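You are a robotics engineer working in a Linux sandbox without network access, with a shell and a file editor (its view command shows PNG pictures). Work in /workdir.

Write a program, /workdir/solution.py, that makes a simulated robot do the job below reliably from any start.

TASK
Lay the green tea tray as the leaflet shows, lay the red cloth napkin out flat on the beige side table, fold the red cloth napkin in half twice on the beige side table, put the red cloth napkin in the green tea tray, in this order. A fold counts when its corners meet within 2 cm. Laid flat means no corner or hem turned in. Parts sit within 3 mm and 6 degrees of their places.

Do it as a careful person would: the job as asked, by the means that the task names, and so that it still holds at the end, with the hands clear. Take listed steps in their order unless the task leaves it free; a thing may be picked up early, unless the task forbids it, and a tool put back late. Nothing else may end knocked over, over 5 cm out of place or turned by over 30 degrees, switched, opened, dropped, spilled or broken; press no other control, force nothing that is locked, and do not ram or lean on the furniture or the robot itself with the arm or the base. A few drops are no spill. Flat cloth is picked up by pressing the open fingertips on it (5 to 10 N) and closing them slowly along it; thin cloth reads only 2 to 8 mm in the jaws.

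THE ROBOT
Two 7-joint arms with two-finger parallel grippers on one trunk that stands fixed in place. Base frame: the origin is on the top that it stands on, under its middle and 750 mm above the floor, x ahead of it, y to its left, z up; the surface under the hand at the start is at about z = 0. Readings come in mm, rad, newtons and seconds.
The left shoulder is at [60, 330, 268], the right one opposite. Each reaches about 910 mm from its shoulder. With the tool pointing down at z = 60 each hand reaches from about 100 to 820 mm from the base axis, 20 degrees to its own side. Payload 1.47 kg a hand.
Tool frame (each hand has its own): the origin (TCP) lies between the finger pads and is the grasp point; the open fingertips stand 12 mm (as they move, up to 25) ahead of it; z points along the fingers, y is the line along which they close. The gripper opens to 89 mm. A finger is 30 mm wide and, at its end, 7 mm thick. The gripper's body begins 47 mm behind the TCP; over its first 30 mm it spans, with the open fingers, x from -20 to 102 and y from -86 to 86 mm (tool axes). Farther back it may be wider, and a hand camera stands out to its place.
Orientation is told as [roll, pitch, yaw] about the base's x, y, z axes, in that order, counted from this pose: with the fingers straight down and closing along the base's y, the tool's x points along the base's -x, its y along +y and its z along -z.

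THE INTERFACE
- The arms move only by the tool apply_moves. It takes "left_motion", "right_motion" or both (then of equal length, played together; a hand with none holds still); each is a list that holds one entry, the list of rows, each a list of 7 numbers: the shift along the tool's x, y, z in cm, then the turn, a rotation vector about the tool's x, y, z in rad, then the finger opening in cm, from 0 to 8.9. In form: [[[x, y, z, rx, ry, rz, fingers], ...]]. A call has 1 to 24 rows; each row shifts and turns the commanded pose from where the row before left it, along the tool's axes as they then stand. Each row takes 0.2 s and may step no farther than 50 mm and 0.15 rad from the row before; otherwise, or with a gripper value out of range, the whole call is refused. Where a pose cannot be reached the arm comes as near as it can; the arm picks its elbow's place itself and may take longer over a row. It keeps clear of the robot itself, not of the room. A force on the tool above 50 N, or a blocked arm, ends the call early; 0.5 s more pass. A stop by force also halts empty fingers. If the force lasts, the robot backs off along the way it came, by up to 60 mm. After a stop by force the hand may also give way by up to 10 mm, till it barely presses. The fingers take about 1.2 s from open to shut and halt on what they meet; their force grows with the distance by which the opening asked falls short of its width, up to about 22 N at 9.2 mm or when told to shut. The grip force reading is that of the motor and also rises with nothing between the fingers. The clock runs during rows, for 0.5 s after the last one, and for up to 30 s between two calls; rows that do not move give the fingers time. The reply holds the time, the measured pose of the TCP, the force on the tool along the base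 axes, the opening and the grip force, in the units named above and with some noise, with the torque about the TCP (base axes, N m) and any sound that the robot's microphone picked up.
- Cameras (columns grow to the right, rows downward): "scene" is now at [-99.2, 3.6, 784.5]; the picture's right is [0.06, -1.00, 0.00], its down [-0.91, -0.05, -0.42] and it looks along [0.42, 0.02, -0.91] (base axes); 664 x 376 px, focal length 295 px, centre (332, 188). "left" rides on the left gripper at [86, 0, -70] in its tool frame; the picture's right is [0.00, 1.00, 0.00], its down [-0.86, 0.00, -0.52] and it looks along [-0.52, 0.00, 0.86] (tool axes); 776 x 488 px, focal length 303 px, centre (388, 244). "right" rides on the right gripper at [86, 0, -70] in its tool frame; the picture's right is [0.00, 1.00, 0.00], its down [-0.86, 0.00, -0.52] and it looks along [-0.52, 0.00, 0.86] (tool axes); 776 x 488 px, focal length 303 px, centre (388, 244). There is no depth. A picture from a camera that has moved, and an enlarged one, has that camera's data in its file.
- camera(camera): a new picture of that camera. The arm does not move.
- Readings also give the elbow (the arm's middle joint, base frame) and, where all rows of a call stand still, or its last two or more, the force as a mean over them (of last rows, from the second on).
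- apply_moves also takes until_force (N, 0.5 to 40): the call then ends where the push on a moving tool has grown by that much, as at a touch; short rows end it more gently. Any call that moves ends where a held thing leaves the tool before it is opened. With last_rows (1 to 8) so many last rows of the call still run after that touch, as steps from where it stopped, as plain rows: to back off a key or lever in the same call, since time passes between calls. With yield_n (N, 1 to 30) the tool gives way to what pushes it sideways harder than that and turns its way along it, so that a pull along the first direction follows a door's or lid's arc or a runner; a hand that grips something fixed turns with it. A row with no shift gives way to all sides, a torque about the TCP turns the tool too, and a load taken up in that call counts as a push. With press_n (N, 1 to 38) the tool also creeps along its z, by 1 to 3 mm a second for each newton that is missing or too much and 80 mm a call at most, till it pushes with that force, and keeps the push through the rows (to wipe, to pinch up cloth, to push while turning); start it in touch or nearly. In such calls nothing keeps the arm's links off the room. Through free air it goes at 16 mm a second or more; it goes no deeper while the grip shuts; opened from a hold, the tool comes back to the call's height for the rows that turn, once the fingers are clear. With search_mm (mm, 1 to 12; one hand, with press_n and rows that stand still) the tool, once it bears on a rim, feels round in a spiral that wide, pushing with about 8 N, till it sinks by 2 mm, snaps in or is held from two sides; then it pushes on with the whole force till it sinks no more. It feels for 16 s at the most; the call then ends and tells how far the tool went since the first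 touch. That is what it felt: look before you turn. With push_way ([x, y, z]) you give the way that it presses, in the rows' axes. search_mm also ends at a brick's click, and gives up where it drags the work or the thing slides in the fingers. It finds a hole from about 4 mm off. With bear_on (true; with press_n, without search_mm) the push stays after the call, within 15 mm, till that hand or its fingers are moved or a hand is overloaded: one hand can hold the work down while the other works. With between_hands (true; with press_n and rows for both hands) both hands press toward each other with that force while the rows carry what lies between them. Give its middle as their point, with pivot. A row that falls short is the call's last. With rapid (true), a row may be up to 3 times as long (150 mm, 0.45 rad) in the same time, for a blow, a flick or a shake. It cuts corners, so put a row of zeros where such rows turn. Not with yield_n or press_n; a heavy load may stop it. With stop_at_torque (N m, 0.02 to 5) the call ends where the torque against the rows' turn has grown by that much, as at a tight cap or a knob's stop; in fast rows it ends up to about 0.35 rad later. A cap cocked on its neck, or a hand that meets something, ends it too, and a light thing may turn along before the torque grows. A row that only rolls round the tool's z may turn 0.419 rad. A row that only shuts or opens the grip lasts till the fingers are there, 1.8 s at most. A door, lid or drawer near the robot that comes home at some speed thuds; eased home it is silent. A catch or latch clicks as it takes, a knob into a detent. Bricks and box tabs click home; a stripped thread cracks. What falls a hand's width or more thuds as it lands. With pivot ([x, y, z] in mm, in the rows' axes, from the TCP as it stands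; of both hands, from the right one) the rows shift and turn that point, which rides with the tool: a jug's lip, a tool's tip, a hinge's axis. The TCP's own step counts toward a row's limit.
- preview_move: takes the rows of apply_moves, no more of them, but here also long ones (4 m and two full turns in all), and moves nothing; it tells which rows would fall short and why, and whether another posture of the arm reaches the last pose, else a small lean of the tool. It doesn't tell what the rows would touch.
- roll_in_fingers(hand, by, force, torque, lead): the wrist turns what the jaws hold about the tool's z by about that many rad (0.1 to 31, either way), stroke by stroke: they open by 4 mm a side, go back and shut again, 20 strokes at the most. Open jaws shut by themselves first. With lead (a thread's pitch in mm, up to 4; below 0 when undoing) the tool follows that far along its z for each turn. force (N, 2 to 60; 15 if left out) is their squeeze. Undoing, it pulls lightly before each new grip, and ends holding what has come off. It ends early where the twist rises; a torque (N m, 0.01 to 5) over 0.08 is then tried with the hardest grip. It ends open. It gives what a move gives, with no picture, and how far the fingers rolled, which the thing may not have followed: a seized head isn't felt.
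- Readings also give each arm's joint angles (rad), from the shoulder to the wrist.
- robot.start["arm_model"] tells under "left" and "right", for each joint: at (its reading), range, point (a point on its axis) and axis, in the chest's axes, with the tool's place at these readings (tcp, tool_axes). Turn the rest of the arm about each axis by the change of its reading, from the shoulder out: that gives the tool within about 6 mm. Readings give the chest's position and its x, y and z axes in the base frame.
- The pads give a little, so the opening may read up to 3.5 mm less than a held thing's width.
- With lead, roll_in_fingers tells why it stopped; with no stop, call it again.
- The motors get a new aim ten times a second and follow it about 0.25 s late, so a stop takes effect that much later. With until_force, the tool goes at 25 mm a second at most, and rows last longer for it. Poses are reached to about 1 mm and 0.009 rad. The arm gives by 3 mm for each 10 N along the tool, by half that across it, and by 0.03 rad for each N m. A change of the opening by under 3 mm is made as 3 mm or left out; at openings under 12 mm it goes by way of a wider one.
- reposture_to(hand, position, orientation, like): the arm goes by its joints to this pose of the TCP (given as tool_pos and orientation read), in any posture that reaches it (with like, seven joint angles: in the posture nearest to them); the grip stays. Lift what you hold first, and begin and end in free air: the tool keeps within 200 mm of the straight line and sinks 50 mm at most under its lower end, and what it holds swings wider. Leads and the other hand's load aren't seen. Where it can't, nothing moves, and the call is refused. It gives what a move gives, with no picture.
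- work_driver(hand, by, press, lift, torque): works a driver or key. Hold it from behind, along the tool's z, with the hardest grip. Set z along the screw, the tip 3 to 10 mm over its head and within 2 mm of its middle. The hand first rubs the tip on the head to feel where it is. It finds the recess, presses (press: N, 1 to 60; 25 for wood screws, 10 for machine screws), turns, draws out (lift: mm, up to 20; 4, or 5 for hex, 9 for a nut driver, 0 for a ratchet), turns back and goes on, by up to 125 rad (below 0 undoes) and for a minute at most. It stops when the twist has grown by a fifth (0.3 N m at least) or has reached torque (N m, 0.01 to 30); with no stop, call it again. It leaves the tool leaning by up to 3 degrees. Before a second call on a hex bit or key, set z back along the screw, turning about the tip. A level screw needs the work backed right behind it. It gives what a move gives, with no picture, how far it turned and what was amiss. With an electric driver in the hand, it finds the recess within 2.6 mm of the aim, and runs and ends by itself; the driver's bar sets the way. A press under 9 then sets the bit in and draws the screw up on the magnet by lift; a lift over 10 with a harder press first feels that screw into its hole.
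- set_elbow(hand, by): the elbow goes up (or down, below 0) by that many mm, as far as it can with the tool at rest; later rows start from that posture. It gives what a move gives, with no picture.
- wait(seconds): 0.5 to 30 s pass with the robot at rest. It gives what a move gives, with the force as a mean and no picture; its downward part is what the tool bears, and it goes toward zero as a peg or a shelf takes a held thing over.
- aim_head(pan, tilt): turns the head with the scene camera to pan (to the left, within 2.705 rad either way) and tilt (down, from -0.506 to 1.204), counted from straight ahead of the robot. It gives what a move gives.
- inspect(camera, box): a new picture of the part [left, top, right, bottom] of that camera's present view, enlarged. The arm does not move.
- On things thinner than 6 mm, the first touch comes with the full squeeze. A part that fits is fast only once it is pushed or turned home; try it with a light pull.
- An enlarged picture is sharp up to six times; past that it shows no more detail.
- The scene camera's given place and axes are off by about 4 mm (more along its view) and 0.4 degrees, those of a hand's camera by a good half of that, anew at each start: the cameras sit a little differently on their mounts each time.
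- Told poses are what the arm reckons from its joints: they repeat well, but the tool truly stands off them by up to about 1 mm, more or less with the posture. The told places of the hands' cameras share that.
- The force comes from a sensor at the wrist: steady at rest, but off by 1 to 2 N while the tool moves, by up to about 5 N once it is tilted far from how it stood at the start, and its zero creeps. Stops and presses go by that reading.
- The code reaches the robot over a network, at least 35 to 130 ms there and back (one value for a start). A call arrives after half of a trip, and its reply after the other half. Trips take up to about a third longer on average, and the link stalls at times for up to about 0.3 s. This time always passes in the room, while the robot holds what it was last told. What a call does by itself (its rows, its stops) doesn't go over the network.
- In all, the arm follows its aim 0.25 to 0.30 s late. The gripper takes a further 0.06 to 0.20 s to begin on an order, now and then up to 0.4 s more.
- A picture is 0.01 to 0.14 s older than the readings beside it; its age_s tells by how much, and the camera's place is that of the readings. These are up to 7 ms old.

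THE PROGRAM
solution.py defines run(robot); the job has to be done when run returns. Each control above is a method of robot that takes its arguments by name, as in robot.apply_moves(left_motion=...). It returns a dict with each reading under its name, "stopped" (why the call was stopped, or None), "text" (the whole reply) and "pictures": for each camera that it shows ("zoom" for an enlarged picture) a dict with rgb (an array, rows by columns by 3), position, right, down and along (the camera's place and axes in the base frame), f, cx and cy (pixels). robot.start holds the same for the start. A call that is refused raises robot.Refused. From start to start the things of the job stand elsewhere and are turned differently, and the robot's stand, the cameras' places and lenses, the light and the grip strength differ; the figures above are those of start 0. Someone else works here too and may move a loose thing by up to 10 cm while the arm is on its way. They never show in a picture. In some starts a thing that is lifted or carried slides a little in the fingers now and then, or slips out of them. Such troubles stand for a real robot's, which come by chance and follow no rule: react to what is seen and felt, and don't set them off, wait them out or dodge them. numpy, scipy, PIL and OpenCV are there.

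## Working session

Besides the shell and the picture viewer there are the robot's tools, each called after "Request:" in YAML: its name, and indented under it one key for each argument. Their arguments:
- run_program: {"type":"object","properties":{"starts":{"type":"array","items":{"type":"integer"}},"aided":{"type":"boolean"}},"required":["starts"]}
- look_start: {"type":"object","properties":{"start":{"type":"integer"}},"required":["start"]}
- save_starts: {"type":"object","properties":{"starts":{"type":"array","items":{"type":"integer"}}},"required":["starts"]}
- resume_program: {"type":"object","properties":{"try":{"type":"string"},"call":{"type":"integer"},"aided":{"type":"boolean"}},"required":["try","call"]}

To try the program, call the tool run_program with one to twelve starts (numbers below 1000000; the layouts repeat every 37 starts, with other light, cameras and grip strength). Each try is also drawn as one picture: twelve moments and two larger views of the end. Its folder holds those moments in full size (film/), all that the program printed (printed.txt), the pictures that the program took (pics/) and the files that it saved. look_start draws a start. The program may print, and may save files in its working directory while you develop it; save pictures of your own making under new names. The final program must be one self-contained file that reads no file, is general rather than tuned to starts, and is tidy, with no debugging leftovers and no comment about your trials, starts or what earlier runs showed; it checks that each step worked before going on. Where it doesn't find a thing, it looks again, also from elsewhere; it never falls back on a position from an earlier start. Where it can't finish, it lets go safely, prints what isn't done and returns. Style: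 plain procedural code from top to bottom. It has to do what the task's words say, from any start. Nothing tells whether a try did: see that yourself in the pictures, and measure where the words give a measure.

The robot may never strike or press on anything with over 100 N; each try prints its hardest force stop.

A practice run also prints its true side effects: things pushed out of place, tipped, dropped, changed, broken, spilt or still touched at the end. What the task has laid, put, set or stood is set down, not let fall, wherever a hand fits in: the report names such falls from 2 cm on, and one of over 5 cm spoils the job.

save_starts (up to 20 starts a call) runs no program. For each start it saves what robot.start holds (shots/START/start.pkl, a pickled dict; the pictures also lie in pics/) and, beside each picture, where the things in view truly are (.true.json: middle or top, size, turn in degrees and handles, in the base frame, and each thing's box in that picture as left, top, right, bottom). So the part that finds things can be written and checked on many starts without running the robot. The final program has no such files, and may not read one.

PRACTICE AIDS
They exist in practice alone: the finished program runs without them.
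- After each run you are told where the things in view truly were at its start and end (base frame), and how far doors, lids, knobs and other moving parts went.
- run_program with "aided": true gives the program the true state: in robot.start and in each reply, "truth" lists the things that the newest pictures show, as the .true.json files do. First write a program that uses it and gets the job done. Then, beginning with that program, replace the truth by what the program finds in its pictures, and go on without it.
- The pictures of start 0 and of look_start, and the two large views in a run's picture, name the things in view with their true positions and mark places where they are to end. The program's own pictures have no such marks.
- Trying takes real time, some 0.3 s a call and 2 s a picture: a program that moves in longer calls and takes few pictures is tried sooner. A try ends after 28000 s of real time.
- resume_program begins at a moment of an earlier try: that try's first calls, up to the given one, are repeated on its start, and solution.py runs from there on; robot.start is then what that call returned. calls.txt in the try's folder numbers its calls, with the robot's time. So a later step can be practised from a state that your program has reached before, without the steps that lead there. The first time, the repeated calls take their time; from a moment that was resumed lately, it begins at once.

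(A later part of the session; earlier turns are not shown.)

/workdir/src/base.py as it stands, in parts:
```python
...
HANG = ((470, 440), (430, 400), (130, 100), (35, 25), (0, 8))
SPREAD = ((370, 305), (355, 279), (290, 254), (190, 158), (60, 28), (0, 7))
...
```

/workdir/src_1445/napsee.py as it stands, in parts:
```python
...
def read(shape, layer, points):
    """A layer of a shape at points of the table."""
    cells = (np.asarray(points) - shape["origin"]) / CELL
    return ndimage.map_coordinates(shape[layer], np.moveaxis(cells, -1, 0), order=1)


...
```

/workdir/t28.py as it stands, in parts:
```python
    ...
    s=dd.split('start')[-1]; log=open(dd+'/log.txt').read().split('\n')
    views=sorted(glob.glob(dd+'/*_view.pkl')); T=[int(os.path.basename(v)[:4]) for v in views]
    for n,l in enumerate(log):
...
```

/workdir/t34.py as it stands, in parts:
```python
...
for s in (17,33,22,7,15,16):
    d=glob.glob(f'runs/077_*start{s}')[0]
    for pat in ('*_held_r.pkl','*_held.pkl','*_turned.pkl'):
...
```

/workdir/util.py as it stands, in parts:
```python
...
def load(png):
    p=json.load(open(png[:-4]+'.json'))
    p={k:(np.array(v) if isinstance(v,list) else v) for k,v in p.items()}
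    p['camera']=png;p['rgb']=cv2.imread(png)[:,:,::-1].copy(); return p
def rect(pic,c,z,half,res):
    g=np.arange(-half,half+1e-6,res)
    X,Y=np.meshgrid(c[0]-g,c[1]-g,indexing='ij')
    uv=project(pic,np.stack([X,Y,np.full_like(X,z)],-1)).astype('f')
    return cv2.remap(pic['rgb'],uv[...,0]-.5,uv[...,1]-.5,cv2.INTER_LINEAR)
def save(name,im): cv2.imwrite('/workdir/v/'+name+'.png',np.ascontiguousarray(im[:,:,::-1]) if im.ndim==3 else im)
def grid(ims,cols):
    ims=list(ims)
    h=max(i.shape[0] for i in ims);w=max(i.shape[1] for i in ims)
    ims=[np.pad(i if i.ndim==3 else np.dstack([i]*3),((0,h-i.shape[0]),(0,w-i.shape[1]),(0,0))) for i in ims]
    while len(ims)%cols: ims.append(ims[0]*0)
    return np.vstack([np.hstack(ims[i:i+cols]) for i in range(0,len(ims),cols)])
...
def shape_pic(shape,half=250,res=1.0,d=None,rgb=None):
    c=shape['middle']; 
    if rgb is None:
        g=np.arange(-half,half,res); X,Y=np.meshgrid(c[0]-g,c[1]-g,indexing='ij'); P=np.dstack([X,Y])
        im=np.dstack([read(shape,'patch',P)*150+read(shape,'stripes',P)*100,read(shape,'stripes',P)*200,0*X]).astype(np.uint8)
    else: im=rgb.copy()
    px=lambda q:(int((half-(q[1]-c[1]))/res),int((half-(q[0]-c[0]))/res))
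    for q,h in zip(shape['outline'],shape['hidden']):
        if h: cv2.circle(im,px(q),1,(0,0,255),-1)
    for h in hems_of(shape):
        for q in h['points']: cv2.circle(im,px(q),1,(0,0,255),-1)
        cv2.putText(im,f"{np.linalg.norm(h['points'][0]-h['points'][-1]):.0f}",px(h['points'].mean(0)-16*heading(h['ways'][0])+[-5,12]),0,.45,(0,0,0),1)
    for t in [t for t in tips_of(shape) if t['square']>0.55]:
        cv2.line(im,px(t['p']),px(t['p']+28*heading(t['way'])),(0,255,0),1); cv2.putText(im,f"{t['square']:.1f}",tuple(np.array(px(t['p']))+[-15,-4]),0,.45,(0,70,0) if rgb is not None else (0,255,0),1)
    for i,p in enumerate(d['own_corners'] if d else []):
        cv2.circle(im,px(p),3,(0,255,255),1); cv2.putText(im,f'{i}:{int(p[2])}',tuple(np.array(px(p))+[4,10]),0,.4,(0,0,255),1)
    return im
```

View /workdir/v/a.png

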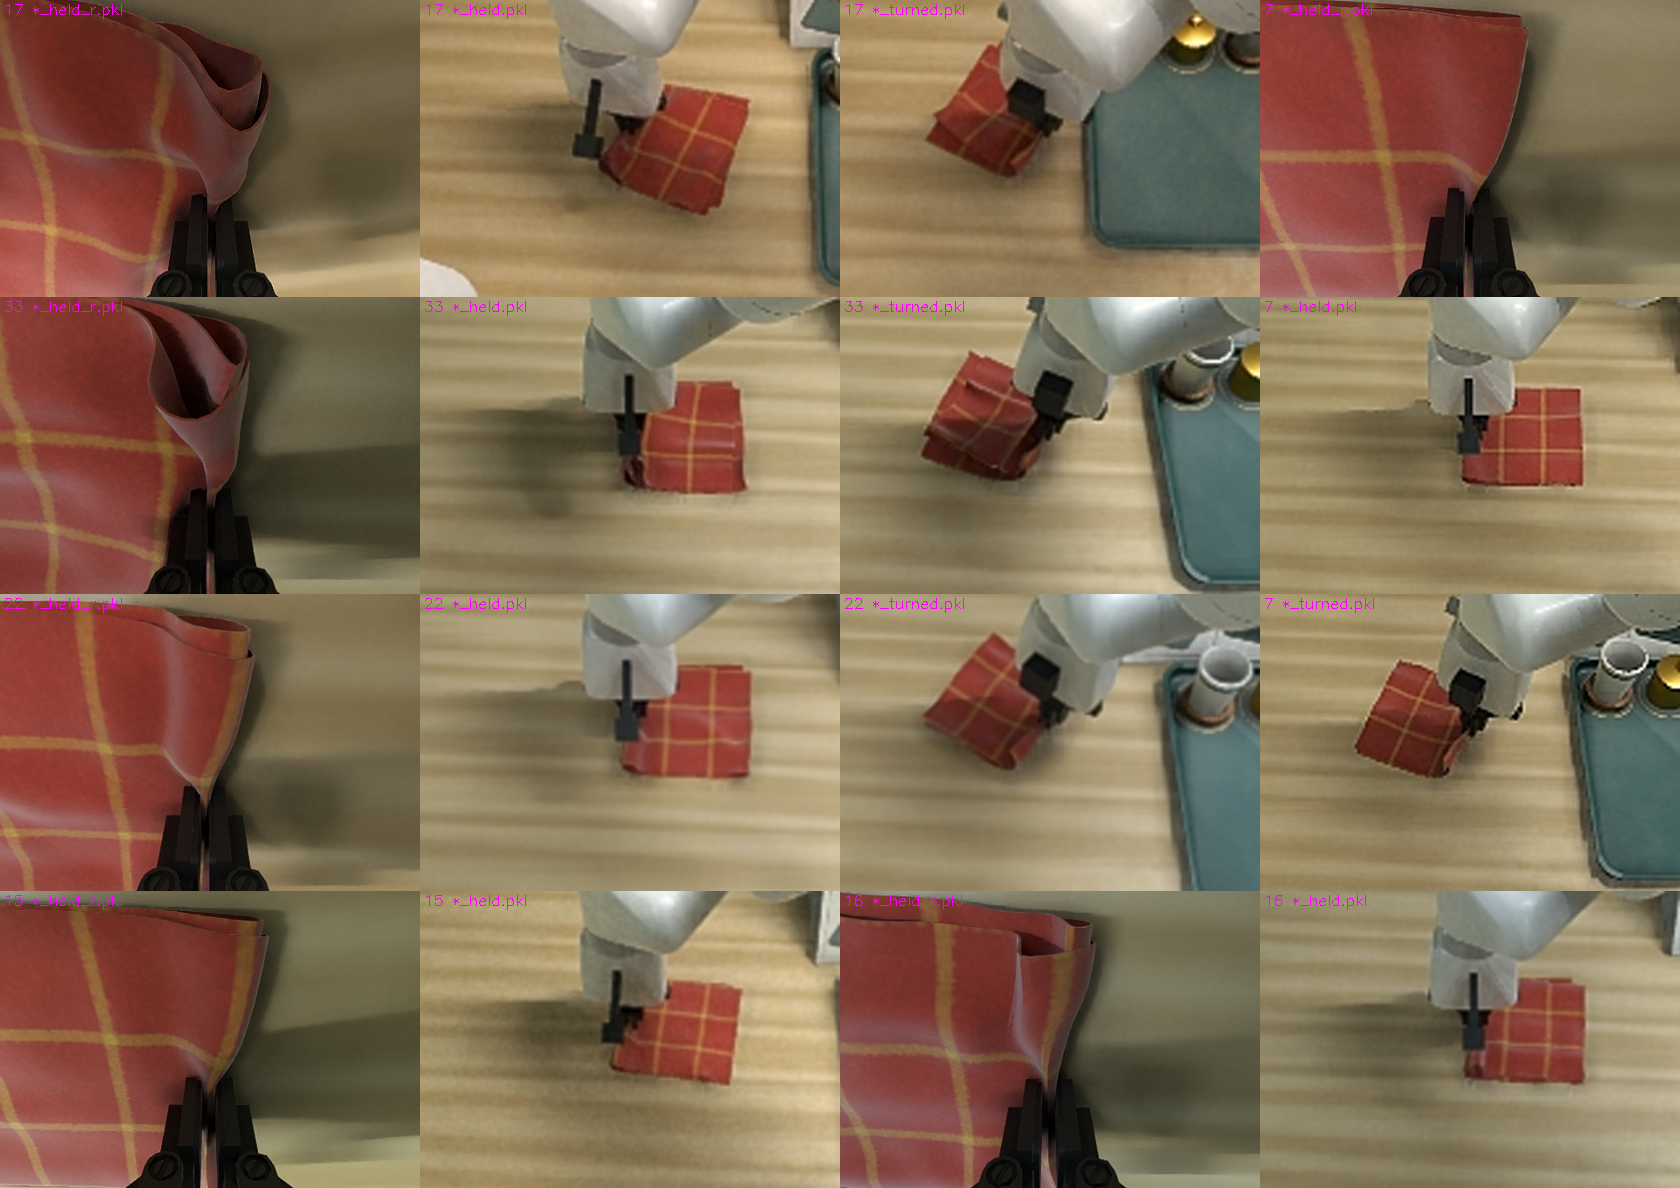

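```bash
cd /workdir; cat > t35.py <<'EOF'
from util import *
ims=[]
for s in (17,33,35,21,22,7,15,16):
    d=glob.glob(f'runs/077_*start{s}')[0]
    fs=sorted(glob.glob(d+'/*_hover_r.pkl')); f=fs[-2] if s==35 else fs[-1]
    q=pickle.load(open(f,'rb')); pic=q['pic']
    im=pic['rgb'][20:400,150:630]; im=cv2.resize(im,(420,332)); cv2.putText(im,f'{s}',(3,14),0,.5,(255,0,255),1); ims.append(im)
save('a',grid(ims,4))
EOF
python3 t35.py
```

```text
(no output)
```

View /workdir/v/a.png

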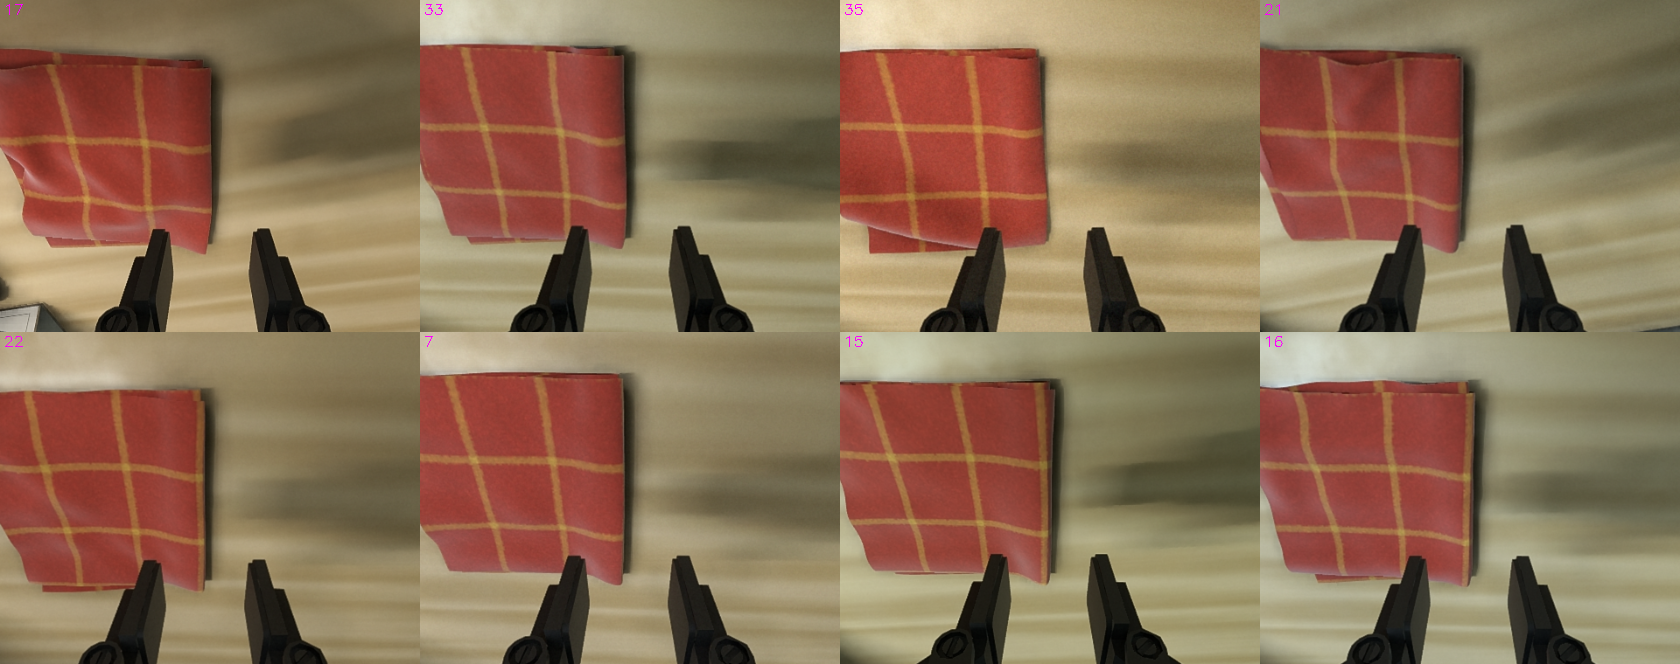

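```bash
cd /workdir && for s in 7 10 15 16 17 19 21 22 29 33 35; do d=$(ls -d runs/077_*start$s); echo "== $s"; grep -B2 "FOLD1" $d/log.txt | cut -c1-230 | grep -v FOLD1; grep -A0 "hang1" $d/log.txt | cut -c1-120; done; cat runs/077_*start36/log.txt | cut -c1-200
```

```text
== 7
561   == view open 0.99 top 12.0 [[577, 173, 1], [567, -134, 1], [262, -138, 1], [267, 173, 2]] sides [307, 305, 311, 310] diag [442, 429]
561   saw 0.98 [316.5 315. ] 0.98 0 [([266, -137], 95, 1.0), ([579, 173], 100, 1.0), ([269, 174], 107, 1.0), ([567, -139], 114, 0.6)]
594   == hang1 along [ 5 -4 -6 -4] across [303  -6 -10 302] z [15 24 14 20] tips z [159, 159] w [1.9, 1.9]
== 10
869   == view open 1.0 top 9.0 [[597, -132, 1], [287, -127, 1], [281, 175, 1], [594, 178, 1]] sides [310, 302, 313, 310] diag [440, 432]
869   saw 0.97 [313.5 312. ] 0.99 0 [([591, 174], 103, 1.0), ([593, -132], 104, 1.0), ([281, 170], 111, 1.0), ([282, -124], 122, 0.7)]
902   == hang1 along [ -3  -1 -13 -13] across [-13   3 297 297] z [16 23 17 16] tips z [159, 159] w [2.1, 2.1]
== 15
791   == view open 0.99 top 11.0 [[155, 80, 1], [320, 344, 1], [586, 179, 1], [416, -68, 11]] sides [311, 313, 300, 300] diag [442, 423]
791   saw 0.97 [315.86 314.71] 0.97 0 [([587, 176], 96, 1.0), ([158, 79], 98, 1.0), ([323, 342], 100, 1.0), ([413, -75], 120, 0.6)]
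824   == hang1 along [0 1 5 8] across [-11 301 303   5] z [18 16 14 27] tips z [158, 158] w [2.0, 2.0]
== 16
750   == view open 0.97 top 9.0 [[565, -147, 1], [254, -140, 1], [253, 160, 1], [565, 164, 1]] sides [311, 300, 312, 311] diag [437, 434]
750   saw 0.96 [312.  310.5] 0.98 0 [([561, -146], 99, 1.0), ([562, 161], 102, 1.0), ([251, 155], 107, 0.9), ([254, -136], 108, 1.0)]
779   == hang1 along [ 0 -8 -1  4] across [-11  -5 294 300] z [15 18 16 17] tips z [159, 158] w [1.9, 1.9]
== 17
681   == view open 0.96 top 17.0 [[568, 490, 5], [567, 182, 3], [256, 172, 1], [252, 483, 1]] sides [308, 311, 311, 316] diag [445, 435]
681   saw 0.94 [315.65 310.62] 0.95 0 [([569, 488], 93, 1.0), ([567, 184], 96, 1.0), ([262, 172], 100, 1.0), ([257, 480], 103, 1.0)]
710   == hang1 along [ 13  10 -10   6] across [303  -7 -15 296] z [15 15 16 14] tips z [157, 157] w [2.1, 2.1]
== 19
931   == view open 1.0 top 9.0 [[192, 127, 1], [256, 424, 4], [565, 370, 1], [501, 62, 3]] sides [303, 313, 314, 315] diag [445, 437]
931   saw 0.98 [315.35 315.15] 0.98 0 [([501, 63], 98, 1.0), ([564, 370], 101, 1.0), ([194, 130], 102, 1.0), ([257, 425], 118, 0.9)]
969   == hang1 along [-1 -7 -1  0] across [-12 292 301 -11] z [15 20 14 15] tips z [158, 158] w [2.0, 2.0]
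== 21
571   == view open 0.96 top 15.0 [[354, -71, 4], [539, 171, 1], [289, 359, 1], [108, 107, 1]] sides [304, 312, 310, 303] diag [434, 435]
571   saw 0.94 [314.7 309. ] 0.96 0 [([355, -67], 89, 1.0), ([111, 110], 90, 0.8), ([288, 358], 97, 1.0), ([537, 174], 100, 1.0)]
598   == hang1 along [ -3   2 -11  -8] across [-11 297 298 -11] z [14 10 14 21] tips z [157, 159] w [2.0, 2.0]
== 22
671   == view open 0.97 top 15.0 [[264, -212, 1], [144, 73, 5], [429, 198, 5], [537, -84, 1]] sides [309, 311, 302, 301] diag [441, 423]
671   saw 0.97 [317.18 316.19] 0.96 0 [([426, 200], 95, 1.0), ([139, 76], 97, 1.0), ([259, -209], 100, 1.0), ([533, -82], 118, 0.7)]
696   == hang1 along [-7 -6 10 -4] across [-12 301 303   3] z [16 17 17 29] tips z [158, 158] w [2.0, 2.0]
== 29
620   == view open 0.99 top 10.0 [[646, 6, 1], [384, -155, 4], [216, 109, 1], [484, 270, 1]] sides [307, 312, 312, 309] diag [442, 436]
620   saw 0.96 [313.42 311.07] 0.98 0 [([383, -155], 98, 1.0), ([217, 104], 98, 1.0), ([641, 4], 102, 1.0), ([480, 265], 105, 1.0)]
--
900   == view open 0.97 top 8.0 [[423, -205, 1], [202, 9, 1], [417, 223, 1], [640, 18, 1]] sides [307, 303, 302, 311] diag [428, 438]
900   saw 0.94 [313.84 313.26] 0.95 0 [([414, 217], 99, 1.0), ([636, 15], 101, 1.0), ([203, 5], 102, 1.0), ([422, -204], 106, 1.0)]
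654   == hang1 along [8 3 4 1] across [301  -1 -11 301] z [17 16 14 16] tips z [159, 159] w [2.0, 2.0]
--
935   == hang1 along [ 4  3 -2  3] across [-11  -7 294 302] z [19 17 20 15] tips z [158, 159] w [2.0, 2.0]
== 33
560   == view open 0.97 top 8.0 [[596, 182, 1], [597, -130, 1], [289, -120, 1], [285, 188, 1]] sides [312, 308, 308, 311] diag [430, 445]
560   saw 0.95 [315. 312.] 0.96 0 [([286, 185], 88, 1.0), ([290, -118], 98, 1.0), ([596, -130], 99, 1.0), ([595, 180], 102, 1.0)]
588   == hang1 along [6 5 3 4] across [303 -12  -3 304] z [16 14 17 20] tips z [159, 158] w [2.1, 2.1]
== 35
794   == view open 1.0 top 14.0 [[221, 171, 1], [228, -128, 14], [532, -146, 1], [537, 166, 1]] sides [299, 304, 312, 316] diag [444, 426]
794   saw 0.99 [316.51 316.47] 0.98 0 [([530, -143], 98, 1.0), ([222, 173], 105, 1.0), ([536, 167], 111, 1.0), ([214, -122], 126, 0.5)]
819   == hang1 along [ -7 -16  -5  -6] across [300   0 -11 299] z [16 28 16 19] tips z [160, 159] w [2.0, 2.0]
21 calibrated [ 1.44 -1.48  1.55 -0.    0.    0.  ] [ 430.42 -384.09   -0.  ] 0.13
28   true pot [357.38 190.78   0.  ] err [-1.62 -2.22] [0.0, 48.0] tilt 0 (0.0, np.float64(18.294661224982264))
50   true pot [361.83 -70.94   0.  ] err [ 0.83 -0.94] [0.0, 48.0] tilt 0 (0.0, np.float64(100.0))
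62 front [(array([-2.34,  1.09]), np.float64(0.27)), (array([-1.73,  0.53]), np.float64(0.42)), (array([ 0.73, -3.22]), np.float64(0.41))]
65 set down pot 13.61 [-0.1 -0.1 -1.3]
76   true pot [361.49 -70.52   0.  ] err [ 0.49 -0.52] [0.0, 48.0] tilt 0 (0.0, np.float64(100.0))
88 front [(array([-1.37, -0.23]), np.float64(0.28)), (array([ 2.9 , -0.57]), np.float64(0.4)), (array([ 2.24, -1.62]), np.float64(0.41))]
94 set down pot -4.0 [-0.3  0.   0.3]
97 sight pot [-0.14 -4.4 ] 0.31 [-0.3  5.6]
97   true pot [ 430.42 -384.09    4.  ] err [ 0.42 -0.09] [0.0, 48.0] tilt 0 vs ring
108 set down pot 1.1 [ 0.  -0.3  0.1]
127 calibrated [ 1.64 -1.67  1.59 -0.   -0.   -0.  ] [ 397.59 -540.05   -0.05] 0.12
129 sight pot [-0.14 -0.07] 1.0 [1.03 8.97]
129   true pot [ 397.59 -540.05    4.  ] err [ -33.41 -151.05] [0.0, 48.0] tilt 0 vs ring
135 take failed None 41.6
138 sight pot [ 0.02 -0.05] 1.0 [0.94 8.91]
138   true pot [ 397.44 -540.12    4.  ] err [ -33.56 -151.12] [0.0, 48.0] tilt 0 vs ring
144 take failed None 41.6
148 sight pot [0.13 0.09] 1.0 [0.99 8.84]
148   true pot [ 397.47 -540.17    4.  ] err [ -33.53 -151.17] [0.0, 48.0] tilt 0 vs ring
154 take failed None 41.6
157 END 3.4
```

```bash
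cd /workdir && for s in 10 19 29; do d=$(ls -d runs/077_*start$s); echo "== $s"; awk '/FOLD1/{f=1} f' $d/log.txt | grep -v "closer\|lane\|TEXT" | cut -c1-220; done; ls runs/077_*start7/pics | tail -12
```

```text
== 10
869 FOLD1
895 pinch {'left': (2.1, 27.7, 38.0), 'right': (2.1, 27.2, 38.0)}
902   == hang1 along [ -3  -1 -13 -13] across [-13   3 297 297] z [16 23 17 16] tips z [159, 159] w [2.1, 2.1]
921   == view open 0.5 top 16.0 [[357, -124, 1], [361, -108, 2], [351, 189, 2], [354, 192, 1]] sides [16, 297, 4, 316] diag [313, 300]
921   saw 0.47 [316.   151.58] 0.98 1 [([501, -123], 92, 1.0), ([499, 190], 103, 1.0), ([358, -125], 106, 1.0), ([350, 186], 109, 1.0)]
921 FOLD2 17.49
939 fin 2.1 28.0
954 scoop 2.1 28.2
954   == scoop open 0.47 top 42.0 [[361, -118, 1], [366, -102, 2], [353, 185, 22], [354, 189, 11]] sides [16, 287, 11, 307] diag [303, 291]
978 END 40.6
== 19
931 FOLD1
964 pinch {'left': (2.0, 23.9, 38.0), 'right': (2.0, 23.6, 38.0)}
969   == hang1 along [-1 -7 -1  0] across [-12 292 301 -11] z [15 20 14 15] tips z [158, 158] w [2.0, 2.0]
979 END 39.3
== 29
620 FOLD1
645 pinch {'left': (2.0, 26.6, 38.0), 'right': (2.0, 28.0, 38.0)}
654   == hang1 along [8 3 4 1] across [301  -1 -11 301] z [17 16 14 16] tips z [159, 159] w [2.0, 2.0]
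672   == view open 0.51 top 15.0 [[369, 177, 3], [303, -126, 1], [294, -129, 1], [361, 177, 3]] sides [310, 9, 313, 8] diag [315, 308]
672   saw 0.48 [317.74 155.2 ] 0.97 1 [([505, 147], 91, 1.0), ([443, -163], 95, 1.0), ([293, -129], 103, 1.0), ([360, 174], 108, 1.0)]
672 FOLD2 40.68
686 fin 1.5 27.5
701 scoop 0.0 22.8
701   == scoop open 0.47 top 40.0 [[375, 176, 2], [309, -122, 1], [301, -124, 1], [375, 168, 2]] sides [305, 8, 301, 8] diag [308, 297]
716   == view open 0.49 top 26.0 [[374, 177, 2], [309, -122, 1], [302, -124, 1], [374, 169, 2]] sides [305, 7, 301, 8] diag [309, 298]
716   saw 0.46 [314.7  157.82] 0.93 1 [([492, 155], 95, 1.0), ([450, -157], 98, 1.0), ([301, -124], 99, 1.0), ([372, 173], 106, 0.9)]
716 SPREAD_BY_HEM 7.03 [(array([466.33, 138.78]), 'corner', 0.5), (array([ 427.3 , -136.71]), 'corner', 0.5)]
736 pinch {'left': (2.0, 28.2, 36.0), 'right': (2.0, 28.1, 36.0)}
744 taut 295.3 span 278.24
744   == taut open 0.12 top 311.0 [[97, 59, 193], [262, -184, 128], [290, -219, 192], [122, 42, 192]] sides [300, 78, 310, 30] diag [338, 273]
754   == landed open 0.49 top 28.0 [[341, 211, 6], [452, -74, 2], [521, -79, 1], [349, 179, 2]] sides [305, 69, 310, 33] diag [341, 273]
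773   == view open 0.52 top 28.0 [[347, 214, 5], [472, -74, 1], [535, -77, 1], [356, 180, 2]] sides [313, 63, 313, 35] diag [346, 279]
773   saw 0.49 [340.86 167.46] 0.86 0 [([628, -9], 86, 0.2), ([471, -73], 101, 0.3), ([347, 211], 102, 0.3), ([535, -75], 109, 0.7), ([471, 256], 118, 0.7)]
773 SPREAD 2.31 [(array([371.16, 177.58]), 'hem', np.float64(0.44)), (array([600.  , -12.13]), 'hem', np.float64(0.55))]
805 pinch {'left': (1.5, 27.4, 38.0), 'right': (9.2, 27.7, 38.0)}
814 taut 321.4
814   == taut open 0.22 top 293.0 [[626, 225, 1], [614, -35, 87], [559, 25, 293], [583, 321, 259]] sides [274, 221, 298, 278] diag [360, 396]
833   == view open 0.8 top 26.0 [[587, 204, 1], [402, -6, 1], [229, 28, 1], [299, 322, 8]] sides [279, 176, 302, 311] diag [398, 343]
833   saw 0.78 [309.01 308.32] 0.81 0 [([295, 318], 86, 0.9), ([582, 202], 102, 1.0), ([230, 27], 103, 1.0), ([421, -33], 115, 0.3)]
833 SPREAD_BY_HEM 7.16 [(array([303.94, 282.74]), 'hem', 0.0), (array([536.02, 193.14]), 'hem', 0.0)]
864 pinch {'left': (2.0, 27.2, 36.0), 'right': (2.0, 28.1, 36.0)}
874 taut 262.2 span 248.77
874   == taut open 0.08 top 311.0 [[109, 102, 283], [111, 110, 36], [311, 326, 37], [329, 329, 281]] sides [247, 294, 244, 316] diag [389, 394]
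884   == landed open 0.85 top 26.0 [[389, -173, 1], [199, 17, 1], [417, 230, 1], [608, 47, 1]] sides [268, 304, 264, 310] diag [403, 410]
900   == view open 0.97 top 8.0 [[423, -205, 1], [202, 9, 1], [417, 223, 1], [640, 18, 1]] sides [307, 303, 302, 311] diag [428, 438]
900   saw 0.94 [313.84 313.26] 0.95 0 [([414, 217], 99, 1.0), ([636, 15], 101, 1.0), ([203, 5], 102, 1.0), ([422, -204], 106, 1.0)]
900 FOLD1
926 pinch {'left': (2.0, 28.2, 38.0), 'right': (2.0, 27.8, 38.0)}
935   == hang1 along [ 4  3 -2  3] across [-11  -7 294 302] z [19 17 20 15] tips z [158, 159] w [2.0, 2.0]
954   == view open 0.5 top 17.0 [[305, -132, 3], [297, -129, 4], [362, 172, 1], [366, 177, 1]] sides [8, 307, 6, 314] diag [309, 313]
954   saw 0.46 [316.82 153.61] 0.95 1 [([501, 149], 88, 1.0), ([439, -162], 90, 1.0), ([296, -130], 101, 1.0), ([364, 173], 108, 1.0)]
954 FOLD2 41.97
967 fin 2.0 28.1
981 scoop 2.0 28.0
981   == scoop open 0.45 top 44.0 [[312, -128, 3], [304, -125, 4], [346, 134, 1], [356, 147, 3]] sides [8, 262, 16, 278] diag [264, 276]
1001 END 40.5
491_scene.json
491_scene.png
501_right.json
501_right.png
504_left.json
504_left.png
506_left.json
506_left.png
508_left.json
508_left.png
511_right.json
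511_right.png
```

```bash
cd /workdir && cat > t36.py <<'EOF'
from util import *
import sys,re
# corner 1 and 3 close-ups per view
rows=[]
for s in sys.argv[2:]:
    d=glob.glob(f'runs/{sys.argv[1]}_*start{s}')[0]
    log=open(d+'/log.txt').read().split('\n')
    t1=[int(l.split()[0]) for l in log if 'FOLD1' in l][0]
    fs=[f for f in sorted(glob.glob(d+'/*_view.pkl')) if int(f.split('/')[-1][:4])<=t1]
    for k in (1,3):
        ims=[]
        for f in fs[-9:]:
            q=pickle.load(open(f,'rb')); t=[t for t in q['truth'] if 'napkin' in t['name']][0]; c=np.array(t['own_corners'])
            im=rect(q['pic'],c[k],2,42,0.6).copy(); cv2.circle(im,(70,70),2,(0,255,255),-1)
            tt=int(f.split('/')[-1][:4]); act=[l for l in log if re.match(rf'({tt}|{tt+1}) (SPREAD|HANG)',l)]
            txt=''
            if act:
                pts=[np.array([float(a),float(b)]) for a,b in re.findall(r'\[ *(-?[\d.]+),? +(-?[\d.]+) *\]',act[0])]
                txt={'SPREAD':'S','SPREAD_BY_HEM':'HEM','HANG':'H'}[act[0].split()[1]]
                for p in pts: cv2.drawMarker(im,(int(70-(p[1]-c[k][1])/.6),int(70-(p[0]-c[k][0])/.6)),(0,0,255),cv2.MARKER_CROSS,14,2)
            cv2.putText(im,f'{s}c{k} z{int(c[k][2])} {txt}',(2,12),0,.45,(0,0,0),1); ims.append(im)
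        ims=[ims[0]*0]*(9-len(ims))+ims; rows+=ims
save('a',grid(rows,9))
EOF
python3 t36.py 077 7 10 15 22 35 19
```

```text
(no output)
```

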